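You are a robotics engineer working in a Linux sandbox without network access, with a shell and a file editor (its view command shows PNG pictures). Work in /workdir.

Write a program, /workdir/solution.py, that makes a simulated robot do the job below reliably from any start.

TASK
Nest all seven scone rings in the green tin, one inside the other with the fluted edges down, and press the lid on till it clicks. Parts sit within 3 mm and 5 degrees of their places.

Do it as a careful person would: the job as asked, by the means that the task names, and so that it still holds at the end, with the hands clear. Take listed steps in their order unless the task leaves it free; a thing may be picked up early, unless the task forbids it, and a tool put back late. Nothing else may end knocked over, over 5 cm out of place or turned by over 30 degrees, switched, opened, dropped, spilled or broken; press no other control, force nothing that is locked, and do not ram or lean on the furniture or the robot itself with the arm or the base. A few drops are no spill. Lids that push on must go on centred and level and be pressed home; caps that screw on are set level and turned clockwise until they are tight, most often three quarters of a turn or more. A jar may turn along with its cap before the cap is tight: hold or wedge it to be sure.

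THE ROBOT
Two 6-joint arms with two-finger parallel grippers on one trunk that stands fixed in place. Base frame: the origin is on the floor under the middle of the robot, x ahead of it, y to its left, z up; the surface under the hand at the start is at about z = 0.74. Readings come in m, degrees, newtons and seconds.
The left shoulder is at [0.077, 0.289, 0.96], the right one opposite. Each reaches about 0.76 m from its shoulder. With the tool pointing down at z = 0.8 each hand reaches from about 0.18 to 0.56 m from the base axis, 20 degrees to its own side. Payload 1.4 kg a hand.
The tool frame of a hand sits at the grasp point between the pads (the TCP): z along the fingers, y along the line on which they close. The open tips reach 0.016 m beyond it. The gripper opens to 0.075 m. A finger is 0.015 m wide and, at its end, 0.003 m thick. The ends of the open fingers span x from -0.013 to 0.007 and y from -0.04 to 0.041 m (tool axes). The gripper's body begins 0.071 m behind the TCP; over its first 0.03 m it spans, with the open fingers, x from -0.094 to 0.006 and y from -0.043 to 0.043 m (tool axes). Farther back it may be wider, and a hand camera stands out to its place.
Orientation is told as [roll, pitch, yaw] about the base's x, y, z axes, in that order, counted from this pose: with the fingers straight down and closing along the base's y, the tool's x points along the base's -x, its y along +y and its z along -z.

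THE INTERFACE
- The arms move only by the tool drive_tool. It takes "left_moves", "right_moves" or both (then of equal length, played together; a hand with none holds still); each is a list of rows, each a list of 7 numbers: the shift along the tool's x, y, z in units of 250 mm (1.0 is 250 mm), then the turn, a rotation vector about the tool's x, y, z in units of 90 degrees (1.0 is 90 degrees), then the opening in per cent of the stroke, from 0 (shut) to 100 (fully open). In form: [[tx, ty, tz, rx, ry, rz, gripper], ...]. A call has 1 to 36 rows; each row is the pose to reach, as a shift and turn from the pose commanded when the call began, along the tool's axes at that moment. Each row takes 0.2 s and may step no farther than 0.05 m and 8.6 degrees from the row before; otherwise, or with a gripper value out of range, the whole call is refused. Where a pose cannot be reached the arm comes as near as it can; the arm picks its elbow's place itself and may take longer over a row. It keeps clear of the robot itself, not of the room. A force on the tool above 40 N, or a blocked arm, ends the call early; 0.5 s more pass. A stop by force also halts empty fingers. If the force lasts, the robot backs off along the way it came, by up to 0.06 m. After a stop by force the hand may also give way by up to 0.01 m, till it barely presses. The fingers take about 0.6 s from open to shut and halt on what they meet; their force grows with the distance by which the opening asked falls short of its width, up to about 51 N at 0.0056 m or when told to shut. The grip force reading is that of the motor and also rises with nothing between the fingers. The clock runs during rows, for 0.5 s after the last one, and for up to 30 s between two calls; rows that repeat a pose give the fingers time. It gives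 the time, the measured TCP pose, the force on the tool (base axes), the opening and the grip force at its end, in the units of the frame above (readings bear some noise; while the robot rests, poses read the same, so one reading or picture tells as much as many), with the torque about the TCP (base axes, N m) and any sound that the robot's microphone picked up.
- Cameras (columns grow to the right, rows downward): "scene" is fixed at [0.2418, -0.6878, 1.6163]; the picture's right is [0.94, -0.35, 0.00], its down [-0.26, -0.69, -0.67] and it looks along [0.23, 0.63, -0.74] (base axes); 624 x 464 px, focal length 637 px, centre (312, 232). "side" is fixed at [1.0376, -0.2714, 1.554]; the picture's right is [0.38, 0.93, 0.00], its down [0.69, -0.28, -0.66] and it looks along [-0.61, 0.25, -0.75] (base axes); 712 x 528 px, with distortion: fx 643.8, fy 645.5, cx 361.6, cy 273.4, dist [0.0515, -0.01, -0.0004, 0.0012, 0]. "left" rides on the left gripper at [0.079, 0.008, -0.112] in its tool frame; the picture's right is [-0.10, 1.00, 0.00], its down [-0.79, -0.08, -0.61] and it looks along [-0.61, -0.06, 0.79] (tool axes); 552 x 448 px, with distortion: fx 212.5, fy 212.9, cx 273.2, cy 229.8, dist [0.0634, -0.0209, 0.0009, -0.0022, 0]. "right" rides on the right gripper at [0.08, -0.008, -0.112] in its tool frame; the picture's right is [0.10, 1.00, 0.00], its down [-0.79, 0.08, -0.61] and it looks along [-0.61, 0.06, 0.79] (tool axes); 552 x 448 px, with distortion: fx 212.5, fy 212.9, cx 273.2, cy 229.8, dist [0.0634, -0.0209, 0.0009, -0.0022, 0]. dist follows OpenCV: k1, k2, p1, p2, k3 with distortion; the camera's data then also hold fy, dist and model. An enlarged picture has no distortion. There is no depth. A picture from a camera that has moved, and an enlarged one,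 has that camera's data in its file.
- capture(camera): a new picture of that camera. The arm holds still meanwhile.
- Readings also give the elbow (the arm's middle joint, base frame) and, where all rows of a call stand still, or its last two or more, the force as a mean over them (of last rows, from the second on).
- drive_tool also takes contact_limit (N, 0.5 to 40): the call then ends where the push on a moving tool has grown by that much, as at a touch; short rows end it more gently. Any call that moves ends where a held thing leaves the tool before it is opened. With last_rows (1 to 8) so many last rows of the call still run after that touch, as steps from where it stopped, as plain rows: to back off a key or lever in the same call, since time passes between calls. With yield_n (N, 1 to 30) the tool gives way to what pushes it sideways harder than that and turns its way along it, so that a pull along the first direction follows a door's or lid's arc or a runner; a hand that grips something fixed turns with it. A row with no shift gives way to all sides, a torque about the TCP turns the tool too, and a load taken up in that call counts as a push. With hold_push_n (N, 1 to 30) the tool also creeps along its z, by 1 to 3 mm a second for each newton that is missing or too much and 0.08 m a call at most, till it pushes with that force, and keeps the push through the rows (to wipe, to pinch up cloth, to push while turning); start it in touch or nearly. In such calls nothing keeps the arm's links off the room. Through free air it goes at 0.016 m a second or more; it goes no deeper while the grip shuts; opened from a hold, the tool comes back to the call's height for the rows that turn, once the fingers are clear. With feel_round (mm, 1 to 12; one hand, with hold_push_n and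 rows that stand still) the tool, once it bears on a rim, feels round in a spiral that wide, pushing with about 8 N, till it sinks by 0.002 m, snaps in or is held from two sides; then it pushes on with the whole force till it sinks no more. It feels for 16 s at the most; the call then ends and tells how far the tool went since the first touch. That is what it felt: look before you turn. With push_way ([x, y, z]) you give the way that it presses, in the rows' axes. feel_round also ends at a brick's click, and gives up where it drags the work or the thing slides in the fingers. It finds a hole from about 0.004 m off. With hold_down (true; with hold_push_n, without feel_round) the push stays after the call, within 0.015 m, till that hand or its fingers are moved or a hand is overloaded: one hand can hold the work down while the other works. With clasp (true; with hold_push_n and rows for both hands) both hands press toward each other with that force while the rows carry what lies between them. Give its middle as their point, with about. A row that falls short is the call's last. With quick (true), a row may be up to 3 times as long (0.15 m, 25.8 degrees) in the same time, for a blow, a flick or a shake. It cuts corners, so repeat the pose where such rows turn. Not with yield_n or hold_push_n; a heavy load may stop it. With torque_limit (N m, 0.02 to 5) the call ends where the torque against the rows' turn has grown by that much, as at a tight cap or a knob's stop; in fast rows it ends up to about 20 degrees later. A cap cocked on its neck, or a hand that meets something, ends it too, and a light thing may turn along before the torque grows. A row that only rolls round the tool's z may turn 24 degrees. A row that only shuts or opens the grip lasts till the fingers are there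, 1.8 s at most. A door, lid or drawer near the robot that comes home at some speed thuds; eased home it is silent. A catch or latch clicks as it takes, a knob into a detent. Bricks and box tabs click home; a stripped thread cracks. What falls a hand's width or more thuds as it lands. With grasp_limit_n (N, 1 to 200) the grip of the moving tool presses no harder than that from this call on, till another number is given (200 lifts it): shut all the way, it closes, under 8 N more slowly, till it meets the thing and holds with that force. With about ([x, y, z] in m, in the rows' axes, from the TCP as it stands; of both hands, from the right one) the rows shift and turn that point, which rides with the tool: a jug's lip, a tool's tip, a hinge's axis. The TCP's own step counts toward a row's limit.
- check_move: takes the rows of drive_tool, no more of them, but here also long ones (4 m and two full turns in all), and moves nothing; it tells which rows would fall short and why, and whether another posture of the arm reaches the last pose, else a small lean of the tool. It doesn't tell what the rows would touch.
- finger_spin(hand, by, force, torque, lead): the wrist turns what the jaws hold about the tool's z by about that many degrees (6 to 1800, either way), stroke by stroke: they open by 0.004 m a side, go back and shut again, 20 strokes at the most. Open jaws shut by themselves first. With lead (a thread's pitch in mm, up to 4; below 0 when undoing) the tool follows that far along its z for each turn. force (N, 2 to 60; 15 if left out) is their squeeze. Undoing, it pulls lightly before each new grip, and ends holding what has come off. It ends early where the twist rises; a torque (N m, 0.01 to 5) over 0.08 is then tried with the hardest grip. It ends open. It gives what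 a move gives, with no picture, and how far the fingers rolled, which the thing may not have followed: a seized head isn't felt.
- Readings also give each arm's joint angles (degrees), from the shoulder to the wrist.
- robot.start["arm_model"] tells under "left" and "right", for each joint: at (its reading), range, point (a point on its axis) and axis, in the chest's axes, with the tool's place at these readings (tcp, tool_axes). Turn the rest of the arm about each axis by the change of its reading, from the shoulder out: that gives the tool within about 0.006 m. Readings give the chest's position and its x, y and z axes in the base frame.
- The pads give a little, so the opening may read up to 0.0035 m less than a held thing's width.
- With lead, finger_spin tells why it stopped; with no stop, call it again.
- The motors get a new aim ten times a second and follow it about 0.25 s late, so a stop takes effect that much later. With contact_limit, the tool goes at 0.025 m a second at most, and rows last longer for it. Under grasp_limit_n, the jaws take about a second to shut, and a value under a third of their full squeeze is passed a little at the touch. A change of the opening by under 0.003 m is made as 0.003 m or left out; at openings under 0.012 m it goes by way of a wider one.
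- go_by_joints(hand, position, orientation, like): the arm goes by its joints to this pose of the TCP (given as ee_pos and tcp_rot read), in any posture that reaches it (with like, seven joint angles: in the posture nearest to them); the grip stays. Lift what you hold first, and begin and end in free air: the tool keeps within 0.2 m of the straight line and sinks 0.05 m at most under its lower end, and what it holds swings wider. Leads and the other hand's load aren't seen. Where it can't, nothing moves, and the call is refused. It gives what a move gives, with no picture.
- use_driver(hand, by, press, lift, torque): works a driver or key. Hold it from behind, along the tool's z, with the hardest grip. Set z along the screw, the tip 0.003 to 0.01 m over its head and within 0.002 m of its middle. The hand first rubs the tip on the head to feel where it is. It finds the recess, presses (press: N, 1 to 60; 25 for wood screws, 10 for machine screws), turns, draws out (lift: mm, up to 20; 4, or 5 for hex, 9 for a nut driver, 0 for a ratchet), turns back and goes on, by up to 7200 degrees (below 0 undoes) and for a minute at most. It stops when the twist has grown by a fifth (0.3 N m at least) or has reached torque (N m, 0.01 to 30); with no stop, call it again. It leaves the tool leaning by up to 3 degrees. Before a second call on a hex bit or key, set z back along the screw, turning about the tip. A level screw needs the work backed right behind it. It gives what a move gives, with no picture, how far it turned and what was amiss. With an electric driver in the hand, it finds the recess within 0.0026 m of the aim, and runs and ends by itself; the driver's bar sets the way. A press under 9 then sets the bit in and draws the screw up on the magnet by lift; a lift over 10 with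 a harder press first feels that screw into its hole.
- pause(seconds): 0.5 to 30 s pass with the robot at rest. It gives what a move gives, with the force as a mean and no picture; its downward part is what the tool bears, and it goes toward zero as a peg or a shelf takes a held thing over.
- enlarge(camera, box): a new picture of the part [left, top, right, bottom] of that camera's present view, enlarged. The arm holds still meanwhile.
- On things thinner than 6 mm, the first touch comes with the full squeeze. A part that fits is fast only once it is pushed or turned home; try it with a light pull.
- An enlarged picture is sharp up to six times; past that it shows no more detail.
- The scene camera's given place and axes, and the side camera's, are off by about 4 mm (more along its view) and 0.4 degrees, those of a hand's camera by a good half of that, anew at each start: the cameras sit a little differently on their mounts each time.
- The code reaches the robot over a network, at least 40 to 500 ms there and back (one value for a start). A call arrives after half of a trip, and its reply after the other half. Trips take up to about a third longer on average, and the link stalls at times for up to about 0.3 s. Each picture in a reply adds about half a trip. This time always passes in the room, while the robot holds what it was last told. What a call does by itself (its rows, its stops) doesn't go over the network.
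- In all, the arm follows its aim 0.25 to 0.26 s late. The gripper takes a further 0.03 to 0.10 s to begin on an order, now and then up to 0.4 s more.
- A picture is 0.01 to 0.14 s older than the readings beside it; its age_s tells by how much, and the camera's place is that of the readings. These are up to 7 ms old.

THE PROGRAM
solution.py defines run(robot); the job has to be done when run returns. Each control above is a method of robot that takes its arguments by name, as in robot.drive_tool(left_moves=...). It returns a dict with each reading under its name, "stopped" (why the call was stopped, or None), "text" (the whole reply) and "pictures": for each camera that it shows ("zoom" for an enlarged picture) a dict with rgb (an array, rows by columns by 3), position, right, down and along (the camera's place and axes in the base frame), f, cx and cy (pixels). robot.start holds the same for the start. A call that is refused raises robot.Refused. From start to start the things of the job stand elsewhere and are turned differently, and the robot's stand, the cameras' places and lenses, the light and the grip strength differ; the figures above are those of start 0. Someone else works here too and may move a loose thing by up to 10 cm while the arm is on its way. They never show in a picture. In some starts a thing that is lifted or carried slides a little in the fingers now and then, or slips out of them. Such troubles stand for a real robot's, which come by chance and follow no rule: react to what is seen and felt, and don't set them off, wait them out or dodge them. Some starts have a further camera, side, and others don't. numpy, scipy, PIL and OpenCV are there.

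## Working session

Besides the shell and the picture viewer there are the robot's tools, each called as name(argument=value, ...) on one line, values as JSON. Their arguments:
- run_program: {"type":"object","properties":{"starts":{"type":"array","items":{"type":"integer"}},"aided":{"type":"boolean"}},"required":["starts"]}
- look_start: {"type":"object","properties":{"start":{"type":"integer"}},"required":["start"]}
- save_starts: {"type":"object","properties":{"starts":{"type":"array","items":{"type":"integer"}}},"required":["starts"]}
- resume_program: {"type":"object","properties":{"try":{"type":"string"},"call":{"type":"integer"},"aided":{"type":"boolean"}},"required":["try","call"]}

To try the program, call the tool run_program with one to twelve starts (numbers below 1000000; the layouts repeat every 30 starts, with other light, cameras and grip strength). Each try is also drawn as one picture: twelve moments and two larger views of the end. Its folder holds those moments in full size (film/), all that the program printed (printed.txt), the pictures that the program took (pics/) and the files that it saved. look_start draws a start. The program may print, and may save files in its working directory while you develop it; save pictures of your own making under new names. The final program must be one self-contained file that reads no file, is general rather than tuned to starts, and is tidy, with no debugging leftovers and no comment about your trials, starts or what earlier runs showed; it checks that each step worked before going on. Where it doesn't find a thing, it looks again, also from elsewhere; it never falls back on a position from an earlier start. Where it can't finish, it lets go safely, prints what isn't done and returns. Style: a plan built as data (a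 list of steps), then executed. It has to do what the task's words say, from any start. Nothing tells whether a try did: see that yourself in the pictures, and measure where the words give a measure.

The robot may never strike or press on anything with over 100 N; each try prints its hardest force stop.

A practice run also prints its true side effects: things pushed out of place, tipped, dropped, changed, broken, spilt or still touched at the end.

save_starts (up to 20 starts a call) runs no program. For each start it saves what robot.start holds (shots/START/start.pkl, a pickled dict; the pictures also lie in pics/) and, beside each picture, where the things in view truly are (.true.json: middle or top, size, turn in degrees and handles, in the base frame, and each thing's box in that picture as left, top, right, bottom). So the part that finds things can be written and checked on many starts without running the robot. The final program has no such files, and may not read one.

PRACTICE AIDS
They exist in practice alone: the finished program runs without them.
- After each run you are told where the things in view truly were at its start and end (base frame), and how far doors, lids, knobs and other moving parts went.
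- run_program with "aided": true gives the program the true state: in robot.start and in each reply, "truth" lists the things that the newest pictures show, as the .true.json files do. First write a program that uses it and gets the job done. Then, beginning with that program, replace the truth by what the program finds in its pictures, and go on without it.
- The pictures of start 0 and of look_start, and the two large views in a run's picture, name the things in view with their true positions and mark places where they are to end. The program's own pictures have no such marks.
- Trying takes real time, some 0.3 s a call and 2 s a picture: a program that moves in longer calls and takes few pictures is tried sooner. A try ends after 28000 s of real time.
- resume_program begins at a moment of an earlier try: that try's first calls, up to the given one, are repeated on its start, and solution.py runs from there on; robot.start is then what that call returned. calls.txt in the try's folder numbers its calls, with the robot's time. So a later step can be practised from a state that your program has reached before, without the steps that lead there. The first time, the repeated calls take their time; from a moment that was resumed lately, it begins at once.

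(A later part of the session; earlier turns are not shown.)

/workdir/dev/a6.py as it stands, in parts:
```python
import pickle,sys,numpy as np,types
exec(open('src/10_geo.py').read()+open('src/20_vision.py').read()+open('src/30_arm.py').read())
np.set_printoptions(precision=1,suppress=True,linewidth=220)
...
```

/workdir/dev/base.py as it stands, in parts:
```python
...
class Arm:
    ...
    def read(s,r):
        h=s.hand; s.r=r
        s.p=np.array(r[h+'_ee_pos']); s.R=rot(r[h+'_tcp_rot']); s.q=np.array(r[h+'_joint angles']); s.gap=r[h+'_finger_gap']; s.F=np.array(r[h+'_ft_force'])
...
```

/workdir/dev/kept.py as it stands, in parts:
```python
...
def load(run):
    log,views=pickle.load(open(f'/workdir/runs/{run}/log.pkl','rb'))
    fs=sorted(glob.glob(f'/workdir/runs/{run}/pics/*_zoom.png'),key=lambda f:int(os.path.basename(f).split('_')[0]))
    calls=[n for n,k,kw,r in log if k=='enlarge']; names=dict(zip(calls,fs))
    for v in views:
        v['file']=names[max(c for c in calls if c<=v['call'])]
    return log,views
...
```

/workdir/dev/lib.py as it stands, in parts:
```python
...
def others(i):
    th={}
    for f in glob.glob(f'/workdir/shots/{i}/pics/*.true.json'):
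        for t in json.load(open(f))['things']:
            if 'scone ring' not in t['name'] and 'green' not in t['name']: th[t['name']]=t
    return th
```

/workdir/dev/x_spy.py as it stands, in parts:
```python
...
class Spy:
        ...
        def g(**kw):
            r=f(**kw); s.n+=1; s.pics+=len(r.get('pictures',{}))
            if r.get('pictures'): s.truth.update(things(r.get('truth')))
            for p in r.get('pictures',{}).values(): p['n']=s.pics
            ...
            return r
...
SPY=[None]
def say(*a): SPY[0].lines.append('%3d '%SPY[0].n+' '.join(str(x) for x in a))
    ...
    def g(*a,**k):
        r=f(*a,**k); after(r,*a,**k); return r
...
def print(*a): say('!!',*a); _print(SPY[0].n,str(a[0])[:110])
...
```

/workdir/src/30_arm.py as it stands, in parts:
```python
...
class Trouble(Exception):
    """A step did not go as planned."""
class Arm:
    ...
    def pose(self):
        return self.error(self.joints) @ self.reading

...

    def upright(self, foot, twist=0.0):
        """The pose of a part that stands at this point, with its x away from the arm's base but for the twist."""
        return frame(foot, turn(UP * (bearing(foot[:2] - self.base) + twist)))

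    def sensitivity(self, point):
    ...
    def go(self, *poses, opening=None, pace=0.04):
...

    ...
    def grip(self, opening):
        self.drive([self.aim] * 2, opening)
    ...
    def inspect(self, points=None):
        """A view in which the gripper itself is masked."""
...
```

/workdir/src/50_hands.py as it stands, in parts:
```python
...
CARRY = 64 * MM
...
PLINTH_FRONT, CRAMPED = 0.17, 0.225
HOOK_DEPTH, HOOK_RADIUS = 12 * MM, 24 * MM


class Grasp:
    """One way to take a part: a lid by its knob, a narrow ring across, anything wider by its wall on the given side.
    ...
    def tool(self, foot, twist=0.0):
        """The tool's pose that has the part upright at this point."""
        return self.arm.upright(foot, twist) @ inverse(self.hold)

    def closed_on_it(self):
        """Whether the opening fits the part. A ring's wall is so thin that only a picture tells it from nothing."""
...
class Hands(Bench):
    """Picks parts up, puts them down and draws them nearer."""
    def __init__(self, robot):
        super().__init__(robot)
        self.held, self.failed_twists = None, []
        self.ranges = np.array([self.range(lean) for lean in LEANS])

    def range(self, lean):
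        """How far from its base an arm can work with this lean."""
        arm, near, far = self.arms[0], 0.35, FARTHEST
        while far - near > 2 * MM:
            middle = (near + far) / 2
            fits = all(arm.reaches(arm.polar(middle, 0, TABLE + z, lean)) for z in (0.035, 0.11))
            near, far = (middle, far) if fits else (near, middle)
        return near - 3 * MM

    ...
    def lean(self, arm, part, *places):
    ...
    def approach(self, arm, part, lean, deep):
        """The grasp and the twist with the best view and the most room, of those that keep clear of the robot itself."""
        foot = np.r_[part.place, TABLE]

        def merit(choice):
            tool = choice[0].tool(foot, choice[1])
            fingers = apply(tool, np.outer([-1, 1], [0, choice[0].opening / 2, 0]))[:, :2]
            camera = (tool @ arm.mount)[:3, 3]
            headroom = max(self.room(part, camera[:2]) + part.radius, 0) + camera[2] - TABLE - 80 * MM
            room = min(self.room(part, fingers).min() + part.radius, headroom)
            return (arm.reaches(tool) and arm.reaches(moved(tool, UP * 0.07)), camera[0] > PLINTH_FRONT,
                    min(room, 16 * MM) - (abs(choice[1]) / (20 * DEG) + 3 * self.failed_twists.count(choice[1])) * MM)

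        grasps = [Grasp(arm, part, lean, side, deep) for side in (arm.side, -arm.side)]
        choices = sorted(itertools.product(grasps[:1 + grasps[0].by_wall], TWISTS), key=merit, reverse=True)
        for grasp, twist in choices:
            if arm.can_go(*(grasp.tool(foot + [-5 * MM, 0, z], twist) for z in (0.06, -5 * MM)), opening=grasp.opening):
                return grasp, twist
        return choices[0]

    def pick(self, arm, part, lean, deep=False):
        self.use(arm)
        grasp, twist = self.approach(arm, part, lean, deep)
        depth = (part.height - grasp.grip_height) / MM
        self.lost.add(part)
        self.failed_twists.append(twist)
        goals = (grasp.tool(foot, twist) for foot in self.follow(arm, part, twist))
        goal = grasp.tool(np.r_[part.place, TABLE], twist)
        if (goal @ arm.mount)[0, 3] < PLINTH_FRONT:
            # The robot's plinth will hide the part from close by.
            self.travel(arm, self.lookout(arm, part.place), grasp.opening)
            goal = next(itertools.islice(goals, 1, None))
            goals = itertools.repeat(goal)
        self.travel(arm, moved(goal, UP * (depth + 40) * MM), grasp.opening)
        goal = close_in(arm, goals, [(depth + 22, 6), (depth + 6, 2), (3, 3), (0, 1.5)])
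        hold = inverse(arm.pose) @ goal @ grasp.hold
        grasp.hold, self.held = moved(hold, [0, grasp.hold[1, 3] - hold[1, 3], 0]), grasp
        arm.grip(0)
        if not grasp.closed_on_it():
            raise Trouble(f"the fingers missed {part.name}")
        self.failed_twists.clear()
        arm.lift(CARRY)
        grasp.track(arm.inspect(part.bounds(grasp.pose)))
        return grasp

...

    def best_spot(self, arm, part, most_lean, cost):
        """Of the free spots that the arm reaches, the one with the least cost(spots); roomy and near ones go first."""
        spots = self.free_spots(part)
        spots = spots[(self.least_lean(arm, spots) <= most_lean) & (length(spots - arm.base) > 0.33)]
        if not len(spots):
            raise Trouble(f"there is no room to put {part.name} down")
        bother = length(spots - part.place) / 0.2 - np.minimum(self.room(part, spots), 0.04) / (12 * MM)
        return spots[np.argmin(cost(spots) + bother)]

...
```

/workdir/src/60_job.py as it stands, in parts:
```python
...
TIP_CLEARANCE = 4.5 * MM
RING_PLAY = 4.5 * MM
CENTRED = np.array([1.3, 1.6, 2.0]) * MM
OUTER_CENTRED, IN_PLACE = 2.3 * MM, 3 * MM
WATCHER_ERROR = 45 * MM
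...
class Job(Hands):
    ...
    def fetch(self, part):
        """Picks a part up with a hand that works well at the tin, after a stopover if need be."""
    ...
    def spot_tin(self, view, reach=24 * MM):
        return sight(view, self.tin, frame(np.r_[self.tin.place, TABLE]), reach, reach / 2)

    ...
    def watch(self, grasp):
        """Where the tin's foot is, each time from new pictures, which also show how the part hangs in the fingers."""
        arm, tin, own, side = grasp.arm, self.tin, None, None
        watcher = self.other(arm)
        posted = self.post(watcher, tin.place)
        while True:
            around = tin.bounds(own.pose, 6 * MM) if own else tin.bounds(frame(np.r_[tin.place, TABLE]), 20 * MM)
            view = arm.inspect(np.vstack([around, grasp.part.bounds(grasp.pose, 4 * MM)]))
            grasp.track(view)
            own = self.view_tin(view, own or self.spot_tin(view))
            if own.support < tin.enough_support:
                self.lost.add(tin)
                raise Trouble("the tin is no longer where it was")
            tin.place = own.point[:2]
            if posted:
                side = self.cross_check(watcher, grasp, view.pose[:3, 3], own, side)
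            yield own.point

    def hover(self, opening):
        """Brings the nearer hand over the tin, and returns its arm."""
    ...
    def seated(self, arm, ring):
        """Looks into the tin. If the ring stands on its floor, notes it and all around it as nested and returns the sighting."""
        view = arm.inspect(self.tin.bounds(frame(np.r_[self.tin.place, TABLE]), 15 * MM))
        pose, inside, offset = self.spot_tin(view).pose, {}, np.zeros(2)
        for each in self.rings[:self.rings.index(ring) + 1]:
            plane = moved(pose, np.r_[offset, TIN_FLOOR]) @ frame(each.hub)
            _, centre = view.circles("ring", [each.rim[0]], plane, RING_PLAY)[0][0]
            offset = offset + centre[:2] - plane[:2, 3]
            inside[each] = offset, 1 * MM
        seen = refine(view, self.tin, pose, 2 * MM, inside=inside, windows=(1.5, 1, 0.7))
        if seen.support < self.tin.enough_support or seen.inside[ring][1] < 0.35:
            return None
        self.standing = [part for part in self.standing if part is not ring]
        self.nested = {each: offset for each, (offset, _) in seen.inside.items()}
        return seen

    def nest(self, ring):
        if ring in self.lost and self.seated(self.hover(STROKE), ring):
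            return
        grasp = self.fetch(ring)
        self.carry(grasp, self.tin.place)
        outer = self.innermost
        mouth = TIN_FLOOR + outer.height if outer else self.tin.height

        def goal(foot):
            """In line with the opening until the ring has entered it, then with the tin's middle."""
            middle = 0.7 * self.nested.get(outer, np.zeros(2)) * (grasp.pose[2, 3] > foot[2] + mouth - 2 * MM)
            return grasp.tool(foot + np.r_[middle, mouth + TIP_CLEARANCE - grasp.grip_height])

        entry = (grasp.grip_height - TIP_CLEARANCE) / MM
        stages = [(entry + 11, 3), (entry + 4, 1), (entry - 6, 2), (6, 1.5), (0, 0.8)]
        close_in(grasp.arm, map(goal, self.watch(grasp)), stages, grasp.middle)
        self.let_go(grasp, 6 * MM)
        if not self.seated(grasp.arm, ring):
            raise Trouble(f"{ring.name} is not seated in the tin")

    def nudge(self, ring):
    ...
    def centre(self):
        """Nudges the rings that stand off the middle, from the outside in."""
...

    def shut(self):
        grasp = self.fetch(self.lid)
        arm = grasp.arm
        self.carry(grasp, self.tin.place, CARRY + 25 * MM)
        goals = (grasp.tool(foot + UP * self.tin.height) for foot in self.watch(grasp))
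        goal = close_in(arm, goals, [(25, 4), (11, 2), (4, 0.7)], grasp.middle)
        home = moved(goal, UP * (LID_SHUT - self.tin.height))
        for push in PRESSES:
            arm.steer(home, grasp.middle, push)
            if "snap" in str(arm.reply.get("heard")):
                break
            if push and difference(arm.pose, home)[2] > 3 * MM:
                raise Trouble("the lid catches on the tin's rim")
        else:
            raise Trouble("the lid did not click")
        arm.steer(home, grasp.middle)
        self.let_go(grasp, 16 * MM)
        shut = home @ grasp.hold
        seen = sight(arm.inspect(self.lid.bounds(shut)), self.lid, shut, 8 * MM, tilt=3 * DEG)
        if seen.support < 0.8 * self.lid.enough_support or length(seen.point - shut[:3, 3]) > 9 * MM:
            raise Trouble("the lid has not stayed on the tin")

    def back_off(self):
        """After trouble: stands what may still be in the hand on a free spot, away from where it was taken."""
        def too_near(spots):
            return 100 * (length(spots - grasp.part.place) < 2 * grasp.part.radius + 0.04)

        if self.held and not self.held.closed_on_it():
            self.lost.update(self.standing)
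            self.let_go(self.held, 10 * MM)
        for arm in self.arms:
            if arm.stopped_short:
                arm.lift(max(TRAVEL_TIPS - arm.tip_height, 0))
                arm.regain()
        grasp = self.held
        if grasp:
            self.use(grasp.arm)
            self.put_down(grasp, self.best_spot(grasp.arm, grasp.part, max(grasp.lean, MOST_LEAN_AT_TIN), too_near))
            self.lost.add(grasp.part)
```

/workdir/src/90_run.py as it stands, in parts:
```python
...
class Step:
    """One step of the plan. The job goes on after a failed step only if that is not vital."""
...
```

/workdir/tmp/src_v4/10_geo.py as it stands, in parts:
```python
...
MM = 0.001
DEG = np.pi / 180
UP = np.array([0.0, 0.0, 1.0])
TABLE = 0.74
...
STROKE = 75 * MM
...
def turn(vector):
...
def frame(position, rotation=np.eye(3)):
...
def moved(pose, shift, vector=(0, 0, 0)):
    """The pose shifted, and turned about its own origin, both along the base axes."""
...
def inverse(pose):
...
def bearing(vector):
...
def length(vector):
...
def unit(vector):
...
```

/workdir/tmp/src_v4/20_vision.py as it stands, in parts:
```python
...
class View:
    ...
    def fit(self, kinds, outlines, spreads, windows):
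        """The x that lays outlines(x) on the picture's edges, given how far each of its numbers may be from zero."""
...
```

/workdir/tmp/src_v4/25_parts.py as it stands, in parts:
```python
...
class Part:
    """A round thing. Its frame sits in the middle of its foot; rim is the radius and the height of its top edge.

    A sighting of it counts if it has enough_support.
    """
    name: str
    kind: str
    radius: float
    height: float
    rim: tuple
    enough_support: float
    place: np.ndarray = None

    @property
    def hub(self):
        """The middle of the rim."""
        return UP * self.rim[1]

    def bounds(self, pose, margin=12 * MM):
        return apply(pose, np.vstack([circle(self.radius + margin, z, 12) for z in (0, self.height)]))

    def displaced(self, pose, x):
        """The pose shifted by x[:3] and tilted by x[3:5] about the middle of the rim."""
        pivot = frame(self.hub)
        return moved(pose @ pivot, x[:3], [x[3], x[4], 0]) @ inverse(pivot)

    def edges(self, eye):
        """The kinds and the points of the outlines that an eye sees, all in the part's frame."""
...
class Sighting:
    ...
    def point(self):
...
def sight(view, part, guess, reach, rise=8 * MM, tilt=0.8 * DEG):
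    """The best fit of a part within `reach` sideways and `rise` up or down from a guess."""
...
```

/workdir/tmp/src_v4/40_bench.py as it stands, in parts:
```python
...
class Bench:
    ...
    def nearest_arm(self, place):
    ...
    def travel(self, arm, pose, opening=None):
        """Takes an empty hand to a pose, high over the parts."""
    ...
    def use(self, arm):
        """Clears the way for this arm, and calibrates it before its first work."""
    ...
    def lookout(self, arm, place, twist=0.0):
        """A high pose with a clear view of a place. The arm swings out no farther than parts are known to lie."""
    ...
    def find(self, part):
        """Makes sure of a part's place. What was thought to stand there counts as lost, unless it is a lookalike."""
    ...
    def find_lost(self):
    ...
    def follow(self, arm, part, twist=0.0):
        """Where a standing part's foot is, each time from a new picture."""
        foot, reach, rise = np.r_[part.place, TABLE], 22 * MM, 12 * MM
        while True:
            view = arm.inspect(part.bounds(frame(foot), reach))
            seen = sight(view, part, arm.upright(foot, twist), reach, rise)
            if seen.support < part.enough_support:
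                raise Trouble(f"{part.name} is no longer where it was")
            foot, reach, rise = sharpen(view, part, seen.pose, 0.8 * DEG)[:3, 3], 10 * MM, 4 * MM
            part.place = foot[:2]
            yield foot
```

```bash
cd /workdir && python - <<'E'
def sub(f,a,b):
    s=open(f).read(); assert s.count(a)==1,(f,a,s.count(a)); open(f,'w').write(s.replace(a,b))
f='src/60_job.py'
sub(f,'''        """Looks into the tin. If the ring stands on its floor, notes it and all around it as nested and returns the sighting."""''',
'''        """Looks into the tin and notes the rings on its floor, down to this one. Returns the sighting if it is among them."""''')
sub(f,'''        if seen.support < self.tin.enough_support or seen.inside[ring][1] < 0.35:
            return None
        self.standing = [part for part in self.standing if part is not ring]
        self.nested = {each: offset for each, (offset, _) in seen.inside.items()}
        return seen

    def nest(self, ring):
        if ring in self.lost and self.seated(self.hover(STROKE), ring):
            return
''','''        shown = {each: offset for each, (offset, support) in seen.inside.items()
                 if support > NESTED_SUPPORT and seen.support > self.tin.enough_support}
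        self.nested.update(shown)
        self.standing = [part for part in self.standing if part not in shown]
        return seen if ring in shown else None

    def review(self, ring):
        """After trouble: looks where the tin is now, and whether the rings down to this one stand in it."""
        if self.tin in self.lost:
            self.find(self.tin)
        return self.seated(self.hover(STROKE), ring)

    def nest(self, ring):
        if ring in self.lost and self.review(ring):
            return
''')
sub(f,'''    def shut(self):
        grasp''','''    def shut(self):
        if self.lid in self.lost and self.review(self.innermost):
            self.centre()
        grasp''')
sub(f,"RING_PLAY = 4.5 * MM\n","RING_PLAY = 4.5 * MM\nNESTED_SUPPORT = 0.35\n")
f='src/50_hands.py'
sub(f,"self.range(lean) for","self.working_range(lean) for")
sub(f,"def range(self, lean)","def working_range(self, lean)")
E
python - <<'E'
import pickle
log,views=pickle.load(open('/workdir/runs/036_start171/log.pkl','rb'))
v=[v for v in views if v['tag']=='track'][3]
for k,t in v['truth'].items(): 
    if k in (90,'lid'): print(k,t)
E
cat dev/kept.py; cat dev/show.py
```

```text
90 {'name': 'fluted scone ring', 'centre': [0.479, 0.127, 0.82], 'size': [0.09, 0.09, 0.032], 'yaw': -55.0, 'tilt': 1, 'foot_top_z': [0.803, 0.837]}
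lid {'name': 'green tin lid', 'centre': [0.369, 0.57, 0.757], 'size': [0.11, 0.11, 0.033], 'yaw': -179.0, 'tilt': 0, 'foot_top_z': [0.74, 0.773]}
import pickle,glob,os,json,numpy as np
from PIL import Image
def load(run):
    log,views=pickle.load(open(f'/workdir/runs/{run}/log.pkl','rb'))
    fs=sorted(glob.glob(f'/workdir/runs/{run}/pics/*_zoom.png'),key=lambda f:int(os.path.basename(f).split('_')[0]))
    calls=[n for n,k,kw,r in log if k=='enlarge']; names=dict(zip(calls,fs))
    for v in views:
        v['file']=names[max(c for c in calls if c<=v['call'])]
    return log,views
def pic(v):
    return dict(v['meta'],rgb=np.array(Image.open(v['file']).convert('RGB')))
"""show.py run out cols width  tag:call ...  draws kept views with the fit"""
exec(open('/workdir/dev/lib.py').read())
from kept import *
def part_of(k):
    if k=='tin': return Part("the tin", "tin", 51 * MM, 40 * MM, (49.8 * MM, 39.8 * MM),.25)
    if k=='lid': return Part("the lid", "lid", 55 * MM, 33 * MM, (54.5 * MM, 10.5 * MM),.22)
    return scone_ring(k)
def draw(v,w):
    V=View(pic(v),v['pose'],v['tool']); im=V.picture['rgb'][...,::-1].copy()
    if 'found' in v:
        p=part_of(v['k'])
        for kind,pts in p.edges(apply(inverse(v['found']),V.pose[:3,3])):
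            for x in V.project(apply(v['found'],pts))[::2]: cv2.circle(im,tuple(x.round().astype(int).tolist()),1,(0,0,255),-1)
    im=cv2.resize(im,(w,w*448//552),interpolation=cv2.INTER_AREA); cv2.putText(im,'%s %d %s'%(v['run'],v['call'],v.get('k','')),(4,14),0,.5,(0,255,255),1)
    return im
if __name__=='__main__':
    out,cols,w=sys.argv[1],int(sys.argv[2]),int(sys.argv[3]); ims=[]
    for a in sys.argv[4:]:
        run,calls=a.split(':'); log,views=load(run)
        for c in calls.split(','):
            v=[v for v in views if v['call']<=int(c)][-1]; v['run']=run[-2:]; ims.append(draw(v,w))
    ims+=[ims[0]*0]*(-len(ims)%cols)
    cv2.imwrite(out,np.vstack([np.hstack(ims[i:i+cols]) for i in range(0,len(ims),cols)]))
```

```bash
cd /workdir && cat > tmp/fall.py <<'E'
import pickle,numpy as np
np.set_printoptions(suppress=True,linewidth=200,precision=3)
for run,n0,nm in (('026_start94',98,'green ring tin'),('029_start126',449,'green tin lid'),('031_start118',451,'green tin lid'),('036_start171',592,'green tin lid')):
    log,views=pickle.load(open(f'runs/{run}/log.pkl','rb')); last=None
    for n,k,kw,r in log:
        if n==n0:
            h=list(kw)[0].split('_')[0]; print(run,'stop at',r[h+'_ee_pos'],r['stopped'][:18],'rows',len(kw[h+'_moves']),'last row mm',np.array(kw[h+'_moves'])[-1,:3]*250,r.get('heard'))
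        t=[t for t in r.get('truth') or [] if t['name']==nm]
        if t and n0-4<n<n0+12 and t[0]['centre']!=last: print('  ',n,t[0]['centre'],t[0].get('tilt')); last=t[0]['centre']
E
python tmp/fall.py
```

```text
   95 [0.675, 0.2, 0.808] 2
   97 [0.67, 0.201, 0.814] 3
026_start94 stop at [0.5399, 0.2255, 0.8507] stopped in row 5 ( rows 8 last row mm [ 148.285  -71.653 -123.24 ] None
   98 [0.589, 0.27, 0.761] 1
   99 [0.588, 0.271, 0.76] 0
   446 [0.295, 0.627, 0.757] 0
   447 [0.295, 0.626, 0.812] 0
029_start126 stop at [0.2863, 0.5567, 0.8461] stopped in row 3 ( rows 18 last row mm [ 366.68  -290.285 -182.197] None
   449 [0.279, 0.579, 0.757] 0
   448 [0.289, 0.652, 0.757] 0
   449 [0.287, 0.651, 0.811] 1
031_start118 stop at [0.3011, 0.4875, 0.8545] stopped in row 7 ( rows 10 last row mm [ 184.158 -150.188  -97.84 ] None
   451 [0.306, 0.531, 0.757] 0
   589 [0.369, 0.57, 0.757] 0
   590 [0.367, 0.57, 0.818] 0
   591 [0.367, 0.57, 0.819] 0
036_start171 stop at [0.402, 0.4256, 0.8501] stopped in row 6 ( rows 17 last row mm [ 224.554 -390.159 -106.157] None
   592 [0.391, 0.495, 0.757] 0
```

```bash
cd /workdir && cp -r src tmp/src_v5 && python - <<'E'
def sub(f,a,b,n=1):
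    s=open(f).read(); assert s.count(a)==n,(f,a,s.count(a)); open(f,'w').write(s.replace(a,b))
f='src/25_parts.py'
sub(f,'''    A sighting of it counts if it has enough_support.
''','''    A sighting of it counts if it has enough_support. Its level and tilt differ from the table's only if it lies on others.
''')
sub(f,'''    place: np.ndarray = None

''','''    place: np.ndarray = None
    level: float = TABLE
    tilt: tuple = (0, 0, 0)

    @property
    def foot(self):
        return np.r_[self.place, self.level]

''')
f='src/30_arm.py'
sub(f,'''    def upright(self, foot, twist=0.0):
        """The pose of a part that stands at this point, with its x away from the arm's base but for the twist."""
        return frame(foot, turn(UP * (bearing(foot[:2] - self.base) + twist)))
''','''    def upright(self, foot, twist=0.0, tilt=(0, 0, 0)):
        """The pose of a part that stands at this point, with its x away from the arm's base but for the twist."""
        return frame(foot, turn(tilt) @ turn(UP * (bearing(foot[:2] - self.base) + twist)))
''')
f='src/40_bench.py'
sub(f,"foot, reach, rise = np.r_[part.place, TABLE], 22 * MM, 12 * MM","foot, reach, rise = part.foot, 22 * MM, 12 * MM")
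sub(f,"arm.upright(foot, twist), reach, rise)","arm.upright(foot, twist, part.tilt), reach, rise)")
f='src/50_hands.py'
sub(f,"return self.arm.upright(foot, twist) @ inverse(self.hold)","return self.arm.upright(foot, twist, self.part.tilt) @ inverse(self.hold)")
sub(f,'''"""The tool's pose that has the part upright at this point."""''','''"""The tool's pose that has the part's foot at this point."""''')
sub(f,'''        foot = np.r_[part.place, TABLE]

        def merit(choice):
            tool = choice[0].tool(foot, choice[1])
''','''        def merit(choice):
            tool = choice[0].tool(part.foot, choice[1])
''')
sub(f,"grasp.tool(foot + [-5 * MM, 0, z], twist)","grasp.tool(part.foot + [-5 * MM, 0, z], twist)")
sub(f,"goal = grasp.tool(np.r_[part.place, TABLE], twist)","goal = grasp.tool(part.foot, twist)")
sub(f,"self.held, self.failed_twists = None, []","self.held, self.fallen, self.failed_twists = None, None, []")
sub(f,"HOOK_DEPTH, HOOK_RADIUS = 12 * MM, 24 * MM\n","""HOOK_DEPTH, HOOK_RADIUS = 12 * MM, 24 * MM
SCATTER, OVERRUN = 70 * MM, 40 * MM
TILTS = [np.array([x, y, 0]) * 8 * DEG for x, y in itertools.product(range(-4, 5), repeat=2) if np.hypot(x, y) < 4.5]
""")
sub(f,'''    def best_spot(self''','''    def retrieve(self, part):
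        """Looks where a part has fallen, and picks it up if it has come to rest on others."""
        arm = self.nearest_arm(part.place)
        self.use(arm)
        self.travel(arm, self.lookout(arm, part.place), STROKE)
        view = arm.inspect(part.bounds(frame(part.foot), SCATTER + 20 * MM))
        seen = sight(view, part, frame(part.foot), SCATTER, 12 * MM)
        if seen.support > part.enough_support:
            part.place = seen.point[:2]
            return
        seen = max((sight(view, part, frame(part.foot + UP * 22 * MM, turn(tilt)), SCATTER, 22 * MM, 5 * DEG) for tilt in TILTS),
                   key=lambda fit: fit.support)
        if seen.support > part.enough_support:
            axis = seen.pose[:3, 2]
            part.place, part.level, part.tilt = seen.point[:2], seen.point[2], unit(np.cross(UP, axis)) * np.arccos(axis[2])
            try:
                self.pick(arm, part, self.lean(arm, part, part.place) + max(axis[:2] @ unit(arm.base - part.place), 0))
            finally:
                part.level, part.tilt = TABLE, (0, 0, 0)

    def best_spot(self''')
f='src/60_job.py'
sub(f,'''        if self.held and not self.held.closed_on_it():
            self.lost.update(self.standing)
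''','''        if self.held and not self.held.closed_on_it():
            self.fallen, missed_at = self.held.part, self.held.pose[:2, 3]
            way_back = self.fallen.place - missed_at
            self.fallen.place = missed_at + unit(way_back) * min(length(way_back), OVERRUN)
            self.lost.update(self.standing)
''')
sub(f,'''        grasp = self.held
        if grasp:
''','''        if self.fallen and not self.held:
            self.retrieve(self.fallen)
        grasp, self.fallen = self.held, None
        if grasp:
''')
sub(f,'''        if not self.seated(grasp.arm, ring):
''','''        if not self.seated(grasp.arm, ring):
            self.fallen, ring.place = ring, self.tin.place
''')
sub(f,"frame(np.r_[self.tin.place, TABLE])","frame(self.tin.foot)",2)
sub(f,"frame(np.r_[tin.place, TABLE])","frame(tin.foot)")
E
cat > dev/x_drop.py <<'E'
# dev: lets parts fall near the tin
RNG=np.random.default_rng(); DROPS={'lid':2,90:1,80:1,70:1,60:1,50:1,40:1,30:1}
_carry=Hands.carry
def carry(job,g,place,height=CARRY):
    k=key(g.part)
    if sys._getframe(1).f_code.co_name not in('nest','shut','droplid') or not DROPS[k]: return _carry(job,g,place,height)
    DROPS[k]-=1; way=unit(g.pose[:2,3]-place); d=RNG.uniform(0.003,0.045+g.part.radius)
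    _carry(job,g,place+way*d,height); g.arm.grip(g.arm.gap+12*MM)
    g.arm.go(moved(g.arm.pose,np.r_[-way*0.04,0.012])); g.arm.grip(0); g.arm.reply['stopped']='held thing left'
    say('DROP',k,'at %.0f'%(d*1000)); raise Trouble('dropped')
Hands.carry=carry
def droplid(job):
    if not DROPS['lid']: return job.find_lost()
    job.carry(job.fetch(job.lid),job.tin.place,CARRY+25*MM)
_make=make_plan
def make_plan(job):
    p=_make(job); return p[:3]+[Step('drop the lid',droplid,(job,),attempts=4)]+[Step(s.name,s.action,s.arguments,min(s.attempts,3),s.vital) for s in p[3:]]
_retrieve=Hands.retrieve
def retrieve(job,part):
    n=len(SPY[0].lines); m=len(SPY[0].views); t0=time.process_time()
    try: _retrieve(job,part)
    finally:
        L=SPY[0].lines[n:]; many=[l for l in L if 'sight <genexpr>' in l]; best=sorted(many,key=lambda l:l.split('sup ')[1][:4])[-2:]
        SPY[0].lines[n:]=[l for l in L if l not in many or l in best]
        V=SPY[0].views[m:]; t=V[0]['truth'] if V else {}; k=key(part)
        if k in t: say('RETRIEVE',k,'picked' if job.held else 'left','true rel tin',(np.array(t[k]['centre'])-t['tin']['centre'])*1000,'tilt',t[k].get('tilt'),'cpu %.0f'%(time.process_time()-t0))
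Hands.retrieve=retrieve
E
./mk.sh dev/x_spy.py dev/x_drop.py && python tmp/lay2.py | tail -2
```

```text
29 [480. -76.] aw 9.2 best 1.0 -> [360.  40.] aw 1.4 room 33 reach [0.4, 0.45]
[467. 475. 482. 491. 500. 507. 516. 525. 533. 542. 551. 560. 568. 577. 586. 595. 604. 612. 621. 630. 637. 646. 655. 662. 670. 677.]
```

run_program(starts=[151,153,155,157,159,160,161,165], aided=true)

```text
start 151: the program ran to its end; ended at 437 s after 393 calls; force stops 0; side effects: none; picture: runs/037_start151/film.png
truly, at the start (base frame, m): green ring tin middle [0.539, -0.062, 0.76], turned 87.0 degrees; fluted scone ring middle [0.65, 0.04, 0.756], turned 180.0 degrees; fluted scone ring middle [0.438, -0.012, 0.756], turned -142.0 degrees; fluted scone ring middle [0.434, -0.134, 0.756], turned -96.0 degrees; fluted scone ring middle [0.376, 0.145, 0.756], turned -150.0 degrees; fluted scone ring middle [0.331, -0.256, 0.756], turned 57.0 degrees; fluted scone ring middle [0.52, 0.1, 0.756], turned -75.0 degrees; fluted scone ring middle [0.549, -0.255, 0.756], turned -122.0 degrees; green tin lid middle [0.584, 0.239, 0.757], turned -170.0 degrees
truly, at the end (base frame, m): green ring tin middle [0.335, -0.051, 0.76], turned 104.0 degrees; fluted scone ring middle [0.65, 0.04, 0.756], turned 180.0 degrees; fluted scone ring middle [0.439, -0.016, 0.756], turned -142.0 degrees; fluted scone ring middle [0.434, -0.134, 0.756], turned -96.0 degrees; fluted scone ring middle [0.376, 0.145, 0.756], turned -150.0 degrees; fluted scone ring middle [0.331, -0.256, 0.756], turned 57.0 degrees; fluted scone ring middle [0.52, 0.1, 0.756], turned -75.0 degrees; fluted scone ring middle [0.549, -0.255, 0.756], turned -122.0 degrees; green tin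 lid middle [0.377, 0.026, 0.777], turned 162.0 degrees; spare oven door middle [0.497, -0.623, 0.78], turned -90.0 degrees
106 Could not drop the lid: the left arm stopped short (stopped in row 7 (left hand): the held thing left the tool
154 Could not drop the lid: dropped.
286 Could not drop the lid: the lid is nowhere to be seen.
392 Could not drop the lid: the lid is out of reach.
393 Not done: drop the lid; nest the 90 mm ring; centre the 90 mm ring; nest the 80 mm ring; centre the 80 mm ring

start 153: the program ran to its end; ended at 271 s after 219 calls; force stops 0; side effects: none; picture: runs/037_start153/film.png
truly, at the start (base frame, m): green ring tin middle [0.463, -0.109, 0.76], turned -158.0 degrees; fluted scone ring middle [0.344, -0.244, 0.756], turned 14.0 degrees; fluted scone ring middle [0.383, 0.044, 0.756], turned -3.0 degrees; fluted scone ring middle [0.244, -0.193, 0.756], turned -87.0 degrees; fluted scone ring middle [0.3, 0.042, 0.756], turned 40.0 degrees; fluted scone ring middle [0.596, -0.168, 0.756], turned 139.0 degrees; fluted scone ring middle [0.575, 0.15, 0.756], turned -73.0 degrees; fluted scone ring middle [0.527, -0.301, 0.756], turned -89.0 degrees; green tin lid middle [0.577, 0.311, 0.757], turned -161.0 degrees; black pivot nut middle [0.421, -0.682, 0.797], turned -90.0 degrees; spare oven door middle [0.497, -0.573, 0.78], turned -90.0 degrees; brass keeper nut middle [0.389, -0.732, 0.8], turned -90.0 degrees; latch keeper middle [0.421, -0.732, 0.784], turned -90.0 degrees; brass keeper nut middle [0.453, -0.732, 0.8], turned -90.0 degrees; new latch middle [0.421, -0.737, 0.799], turned -90.0 degrees
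truly, at the end (base frame, m): green ring tin middle [0.464, -0.109, 0.76], turned -158.0 degrees; fluted scone ring middle [0.344, -0.244, 0.756], turned 14.0 degrees; fluted scone ring middle [0.383, 0.044, 0.756], turned -3.0 degrees; fluted scone ring middle [0.244, -0.193, 0.756], turned -87.0 degrees; fluted scone ring middle [0.3, 0.042, 0.756], turned 40.0 degrees; fluted scone ring middle [0.596, -0.168, 0.756], turned 139.0 degrees; fluted scone ring middle [0.575, 0.15, 0.756], turned -73.0 degrees; fluted scone ring middle [0.527, -0.301, 0.756], turned -89.0 degrees; green tin lid middle [0.47, -0.107, 0.793], turned 177.0 degrees; spare oven door middle [0.497, -0.573, 0.78], turned -90.0 degrees; brass keeper nut middle [0.389, -0.732, 0.8], turned -90.0 degrees; latch keeper middle [0.421, -0.732, 0.784], turned -90.0 degrees; new latch middle [0.421, -0.737, 0.799], turned -90.0 degrees
71 Could not drop the lid: the lid is no longer where it was.
124 Could not drop the lid: dropped.
183 Could not drop the lid: something is in the right hand's way.
217 Could not drop the lid: something is in the right hand's way.
219 Not done: drop the lid; nest the 90 mm ring; centre the 90 mm ring; nest the 80 mm ring; centre the 80 mm ring

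start 155: the program ran to its end; ended at 342 s after 256 calls; force stops 0; side effects: none; picture: runs/037_start155/film.png
truly, at the start (base frame, m): green ring tin middle [0.46, -0.045, 0.76], turned -4.0 degrees; fluted scone ring middle [0.334, -0.206, 0.756], turned -8.0 degrees; fluted scone ring middle [0.467, 0.059, 0.756], turned -141.0 degrees; fluted scone ring middle [0.52, -0.345, 0.756], turned -19.0 degrees; fluted scone ring middle [0.295, -0.086, 0.756], turned -49.0 degrees; fluted scone ring middle [0.603, -0.011, 0.756], turned 36.0 degrees; fluted scone ring middle [0.407, 0.245, 0.756], turned 158.0 degrees; fluted scone ring middle [0.512, -0.241, 0.756], turned 14.0 degrees; green tin lid middle [0.593, 0.292, 0.757], turned -175.0 degrees; spare oven door middle [0.497, -0.623, 0.78], turned -90.0 degrees; black pivot nut middle [0.421, -0.732, 0.797], turned -90.0 degrees; brass keeper nut middle [0.389, -0.782, 0.8], turned -90.0 degrees; latch keeper middle [0.421, -0.782, 0.784], turned -90.0 degrees; brass keeper nut middle [0.453, -0.782, 0.8], turned -90.0 degrees; new latch middle [0.421, -0.788, 0.799], turned -90.0 degrees
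truly, at the end (base frame, m): green ring tin middle [0.406, 0.001, 0.76], turned 0.0 degrees; fluted scone ring middle [0.334, -0.206, 0.756], turned -8.0 degrees; fluted scone ring middle [0.479, 0.076, 0.756], turned -152.0 degrees; fluted scone ring middle [0.52, -0.345, 0.756], turned -19.0 degrees; fluted scone ring middle [0.295, -0.086, 0.756], turned -49.0 degrees; fluted scone ring middle [0.603, -0.011, 0.756], turned 36.0 degrees; fluted scone ring middle [0.407, 0.245, 0.756], turned 158.0 degrees; fluted scone ring middle [0.512, -0.241, 0.756], turned 14.0 degrees; green tin lid middle [0.386, 0.084, 0.777], turned -168.0 degrees; spare oven door middle [0.497, -0.623, 0.78], turned -90.0 degrees
72 Could not stand the tin within easy reach: the tin is no longer where it was.
101 Could not drop the lid: dropped.
157 Could not back off: something is in the right hand's way.
188 Could not drop the lid: the lid is no longer where it was.
223 Could not drop the lid: the fingers missed the lid.
255 Could not drop the lid: the lid is no longer where it was.
256 Not done: drop the lid; nest the 90 mm ring; centre the 90 mm ring; nest the 80 mm ring; centre the 80 mm ring

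start 157: the program ran to its end; ended at 536 s after 417 calls; force stops 0; side effects: none; picture: runs/037_start157/film.png
truly, at the start (base frame, m): green ring tin middle [0.527, -0.07, 0.76], turned -89.0 degrees; fluted scone ring middle [0.475, 0.132, 0.756], turned -145.0 degrees; fluted scone ring middle [0.485, 0.233, 0.756], turned -128.0 degrees; fluted scone ring middle [0.546, -0.192, 0.756], turned 162.0 degrees; fluted scone ring middle [0.266, 0.005, 0.756], turned 171.0 degrees; fluted scone ring middle [0.386, 0.02, 0.756], turned -49.0 degrees; fluted scone ring middle [0.638, -0.061, 0.756], turned -93.0 degrees; fluted scone ring middle [0.321, -0.211, 0.756], turned 128.0 degrees; green tin lid middle [0.351, 0.244, 0.757], turned 92.0 degrees; spare oven door middle [0.497, -0.623, 0.78], turned -90.0 degrees; black pivot nut middle [0.421, -0.732, 0.797], turned -90.0 degrees; brass keeper nut middle [0.389, -0.782, 0.8], turned -90.0 degrees; latch keeper middle [0.421, -0.782, 0.784], turned -90.0 degrees; brass keeper nut middle [0.453, -0.782, 0.8], turned -90.0 degrees; new latch middle [0.421, -0.788, 0.799], turned -90.0 degrees
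truly, at the end (base frame, m): green ring tin middle [0.454, -0.105, 0.76], turned -88.0 degrees; fluted scone ring middle [0.475, 0.132, 0.756], turned -145.0 degrees; fluted scone ring middle [0.485, 0.233, 0.756], turned -128.0 degrees; fluted scone ring middle [0.546, -0.192, 0.756], turned 162.0 degrees; fluted scone ring middle [0.266, 0.005, 0.756], turned 171.0 degrees; fluted scone ring middle [0.383, 0.025, 0.756], turned -49.0 degrees; fluted scone ring middle [0.638, -0.061, 0.756], turned -93.0 degrees; fluted scone ring middle [0.321, -0.211, 0.756], turned 128.0 degrees; green tin lid middle [0.43, -0.041, 0.78], turned 52.0 degrees; spare oven door middle [0.497, -0.623, 0.78], turned -90.0 degrees; black pivot nut middle [0.421, -0.732, 0.797], turned -90.0 degrees; brass keeper nut middle [0.389, -0.782, 0.8], turned -90.0 degrees
135 Could not drop the lid: dropped.
244 Could not drop the lid: the lid is nowhere to be seen.
330 Could not drop the lid: the lid is nowhere to be seen.
416 Could not drop the lid: the lid is nowhere to be seen.
417 Not done: drop the lid; nest the 90 mm ring; centre the 90 mm ring; nest the 80 mm ring; centre the 80 mm ring

start 159: the program ran to its end; ended at 473 s after 408 calls; force stops 0; side effects: none; picture: runs/037_start159/film.png
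truly, at the start (base frame, m): green ring tin middle [0.503, 0.075, 0.76], turned 0.0 degrees; fluted scone ring middle [0.5, -0.014, 0.756], turned 80.0 degrees; fluted scone ring middle [0.351, -0.119, 0.756], turned -34.0 degrees; fluted scone ring middle [0.368, -0.224, 0.756], turned 32.0 degrees; fluted scone ring middle [0.579, -0.029, 0.756], turned -167.0 degrees; fluted scone ring middle [0.245, -0.066, 0.756], turned -115.0 degrees; fluted scone ring middle [0.339, 0.226, 0.756], turned -97.0 degrees; fluted scone ring middle [0.599, -0.209, 0.756], turned 29.0 degrees; green tin lid middle [0.629, 0.338, 0.757], turned -70.0 degrees
truly, at the end (base frame, m): green ring tin middle [0.384, 0.002, 0.76], turned -18.0 degrees; fluted scone ring middle [0.5, -0.014, 0.756], turned 80.0 degrees; fluted scone ring middle [0.351, -0.119, 0.756], turned -34.0 degrees; fluted scone ring middle [0.368, -0.224, 0.756], turned 32.0 degrees; fluted scone ring middle [0.579, -0.029, 0.756], turned -167.0 degrees; fluted scone ring middle [0.245, -0.066, 0.756], turned -115.0 degrees; fluted scone ring middle [0.339, 0.226, 0.756], turned -97.0 degrees; fluted scone ring middle [0.599, -0.209, 0.756], turned 29.0 degrees; green tin lid middle [0.429, 0.057, 0.779], turned -110.0 degrees; black pivot nut middle [0.421, -0.632, 0.797], turned -90.0 degrees; spare oven door middle [0.497, -0.523, 0.78], turned -90.0 degrees; brass keeper nut middle [0.389, -0.682, 0.8], turned -90.0 degrees; latch keeper middle [0.421, -0.682, 0.784], turned -90.0 degrees; new latch middle [0.421, -0.688, 0.799], turned -90.0 degrees; brass keeper nut middle [0.453, -0.682, 0.8], turned -90.0 degrees
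138 Could not drop the lid: dropped.
203 Could not drop the lid: dropped.
297 Could not drop the lid: the tin is nowhere to be seen.
407 Could not drop the lid: the lid is nowhere to be seen.
408 Not done: drop the lid; nest the 90 mm ring; centre the 90 mm ring; nest the 80 mm ring; centre the 80 mm ring

start 160: the program ran to its end; ended at 559 s after 427 calls; force stops 0; side effects: none; picture: runs/037_start160/film.png
truly, at the start (base frame, m): green ring tin middle [0.48, -0.116, 0.76], turned -50.0 degrees; fluted scone ring middle [0.46, 0.148, 0.756], turned 120.0 degrees; fluted scone ring middle [0.309, -0.079, 0.756], turned 54.0 degrees; fluted scone ring middle [0.609, -0.194, 0.756], turned -133.0 degrees; fluted scone ring middle [0.611, -0.064, 0.756], turned -75.0 degrees; fluted scone ring middle [0.413, -0.325, 0.756], turned -119.0 degrees; fluted scone ring middle [0.487, 0.049, 0.756], turned -70.0 degrees; fluted scone ring middle [0.607, -0.334, 0.756], turned -132.0 degrees; green tin lid middle [0.571, 0.292, 0.757], turned 109.0 degrees
truly, at the end (base frame, m): green ring tin middle [0.362, 0.015, 0.76], turned -27.0 degrees; fluted scone ring middle [0.46, 0.148, 0.756], turned 120.0 degrees; fluted scone ring middle [0.309, -0.079, 0.756], turned 54.0 degrees; fluted scone ring middle [0.609, -0.194, 0.756], turned -133.0 degrees; fluted scone ring middle [0.611, -0.064, 0.756], turned -75.0 degrees; fluted scone ring middle [0.413, -0.325, 0.756], turned -119.0 degrees; fluted scone ring middle [0.487, 0.049, 0.756], turned -70.0 degrees; fluted scone ring middle [0.607, -0.334, 0.756], turned -132.0 degrees; green tin lid middle [0.42, 0.097, 0.793], turned 80.0 degrees; spare oven door middle [0.497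, -0.623, 0.78], turned -90.0 degrees; black pivot nut middle [0.421, -0.732, 0.797], turned -90.0 degrees; brass keeper nut middle [0.389, -0.782, 0.8], turned -90.0 degrees
113 Could not drop the lid: dropped.
234 Could not drop the lid: the lid is nowhere to be seen.
329 Could not drop the lid: the lid is nowhere to be seen.
426 Could not drop the lid: the lid is nowhere to be seen.
427 Not done: drop the lid; nest the 90 mm ring; centre the 90 mm ring; nest the 80 mm ring; centre the 80 mm ring

start 161: the program ran to its end; ended at 817 s after 570 calls; force stops 0; side effects: none; picture: runs/037_start161/film.png
truly, at the start (base frame, m): green ring tin middle [0.307, -0.12, 0.76], turned 18.0 degrees; fluted scone ring middle [0.39, 0.11, 0.756], turned 25.0 degrees; fluted scone ring middle [0.561, -0.055, 0.756], turned 149.0 degrees; fluted scone ring middle [0.481, -0.099, 0.756], turned 58.0 degrees; fluted scone ring middle [0.369, 0.19, 0.756], turned 24.0 degrees; fluted scone ring middle [0.466, -0.203, 0.756], turned 169.0 degrees; fluted scone ring middle [0.496, 0.082, 0.756], turned 19.0 degrees; fluted scone ring middle [0.547, -0.343, 0.756], turned 174.0 degrees; green tin lid middle [0.552, 0.255, 0.757], turned 98.0 degrees; spare oven door middle [0.497, -0.623, 0.78], turned -90.0 degrees; black pivot nut middle [0.421, -0.732, 0.797], turned -90.0 degrees; brass keeper nut middle [0.389, -0.782, 0.8], turned -90.0 degrees; latch keeper middle [0.421, -0.782, 0.784], turned -90.0 degrees; brass keeper nut middle [0.453, -0.782, 0.8], turned -90.0 degrees; new latch middle [0.421, -0.787, 0.799], turned -90.0 degrees
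truly, at the end (base frame, m): green ring tin middle [0.363, -0.036, 0.76], turned 24.0 degrees; fluted scone ring middle [0.39, 0.11, 0.756], turned 25.0 degrees; fluted scone ring middle [0.561, -0.055, 0.756], turned 149.0 degrees; fluted scone ring middle [0.481, -0.099, 0.756], turned 58.0 degrees; fluted scone ring middle [0.369, 0.19, 0.756], turned 24.0 degrees; fluted scone ring middle [0.466, -0.203, 0.756], turned 169.0 degrees; fluted scone ring middle [0.372, 0.075, 0.78], turned -41.0 degrees; fluted scone ring middle [0.363, -0.037, 0.76], turned -131.0 degrees; green tin lid middle [0.502, 0.218, 0.757], turned -71.0 degrees; spare oven door middle [0.497, -0.623, 0.78], turned -90.0 degrees
111 Could not drop the lid: dropped.
178 Could not drop the lid: dropped.
246 Could not nest the 90 mm ring: dropped.
356 Could not nest the 80 mm ring: dropped.
377 Could not back off: the left arm stopped short (out of reach).
380 Could not back off: the left arm stopped short (out of reach).
383 Could not back off: the left arm stopped short (out of reach).
484 Could not nest the 80 mm ring: the 80 mm ring is nowhere to be seen.
567 Could not nest the 80 mm ring: the left arm stopped short (stopped in row 8 (left hand): the arm was blocked; 
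570 Not done: nest the 80 mm ring; centre the 80 mm ring; nest the 70 mm ring; centre the 70 mm ring; nest the 60

start 165: the program ran to its end; ended at 585 s after 443 calls; force stops 1, the hardest at 40 N; side effects: none; picture: runs/037_start165/film.png
truly, at the start (base frame, m): green ring tin middle [0.495, -0.06, 0.76], turned -173.0 degrees; fluted scone ring middle [0.322, -0.025, 0.756], turned -63.0 degrees; fluted scone ring middle [0.517, 0.061, 0.756], turned 11.0 degrees; fluted scone ring middle [0.383, -0.303, 0.756], turned 15.0 degrees; fluted scone ring middle [0.429, 0.167, 0.756], turned -126.0 degrees; fluted scone ring middle [0.602, 0.065, 0.756], turned 160.0 degrees; fluted scone ring middle [0.324, 0.097, 0.756], turned 6.0 degrees; fluted scone ring middle [0.563, -0.195, 0.756], turned -14.0 degrees; green tin lid middle [0.6, 0.216, 0.757], turned -94.0 degrees; black pivot nut middle [0.421, -0.682, 0.797], turned -90.0 degrees; spare oven door middle [0.497, -0.573, 0.78], turned -90.0 degrees; brass keeper nut middle [0.389, -0.732, 0.8], turned -90.0 degrees; latch keeper middle [0.421, -0.732, 0.784], turned -90.0 degrees; brass keeper nut middle [0.453, -0.732, 0.8], turned -90.0 degrees; new latch middle [0.421, -0.737, 0.799], turned -90.0 degrees
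truly, at the end (base frame, m): green ring tin middle [0.395, 0.006, 0.76], turned -158.0 degrees; fluted scone ring middle [0.316, -0.016, 0.756], turned -61.0 degrees; fluted scone ring middle [0.517, 0.061, 0.756], turned 11.0 degrees; fluted scone ring middle [0.383, -0.303, 0.756], turned 15.0 degrees; fluted scone ring middle [0.429, 0.167, 0.756], turned -126.0 degrees; fluted scone ring middle [0.602, 0.065, 0.756], turned 160.0 degrees; fluted scone ring middle [0.324, 0.097, 0.756], turned 6.0 degrees; fluted scone ring middle [0.415, -0.021, 0.803], turned 12.0 degrees; green tin lid middle [0.376, -0.062, 0.779], turned -141.0 degrees; black pivot nut middle [0.421, -0.682, 0.797], turned -90.0 degrees; spare oven door middle [0.497, -0.573, 0.78], turned -90.0 degrees; brass keeper nut middle [0.389, -0.732, 0.8], turned -90.0 degrees; latch keeper middle [0.421, -0.732, 0.784], turned -90.0 degrees; brass keeper nut middle [0.453, -0.732, 0.8], turned -90.0 degrees; new latch middle [0.421, -0.737, 0.799], turned -90.0 degrees
111 Could not drop the lid: dropped.
180 Could not drop the lid: dropped.
233 Could not nest the 90 mm ring: dropped.
340 Could not nest the 90 mm ring: the 90 mm ring is nowhere to be seen.
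440 Could not nest the 90 mm ring: the left arm stopped short (stopped in row 16 (left hand): the force on the too
443 Not done: nest the 90 mm ring; centre the 90 mm ring; nest the 80 mm ring; centre the 80 mm ring; nest the 70
```

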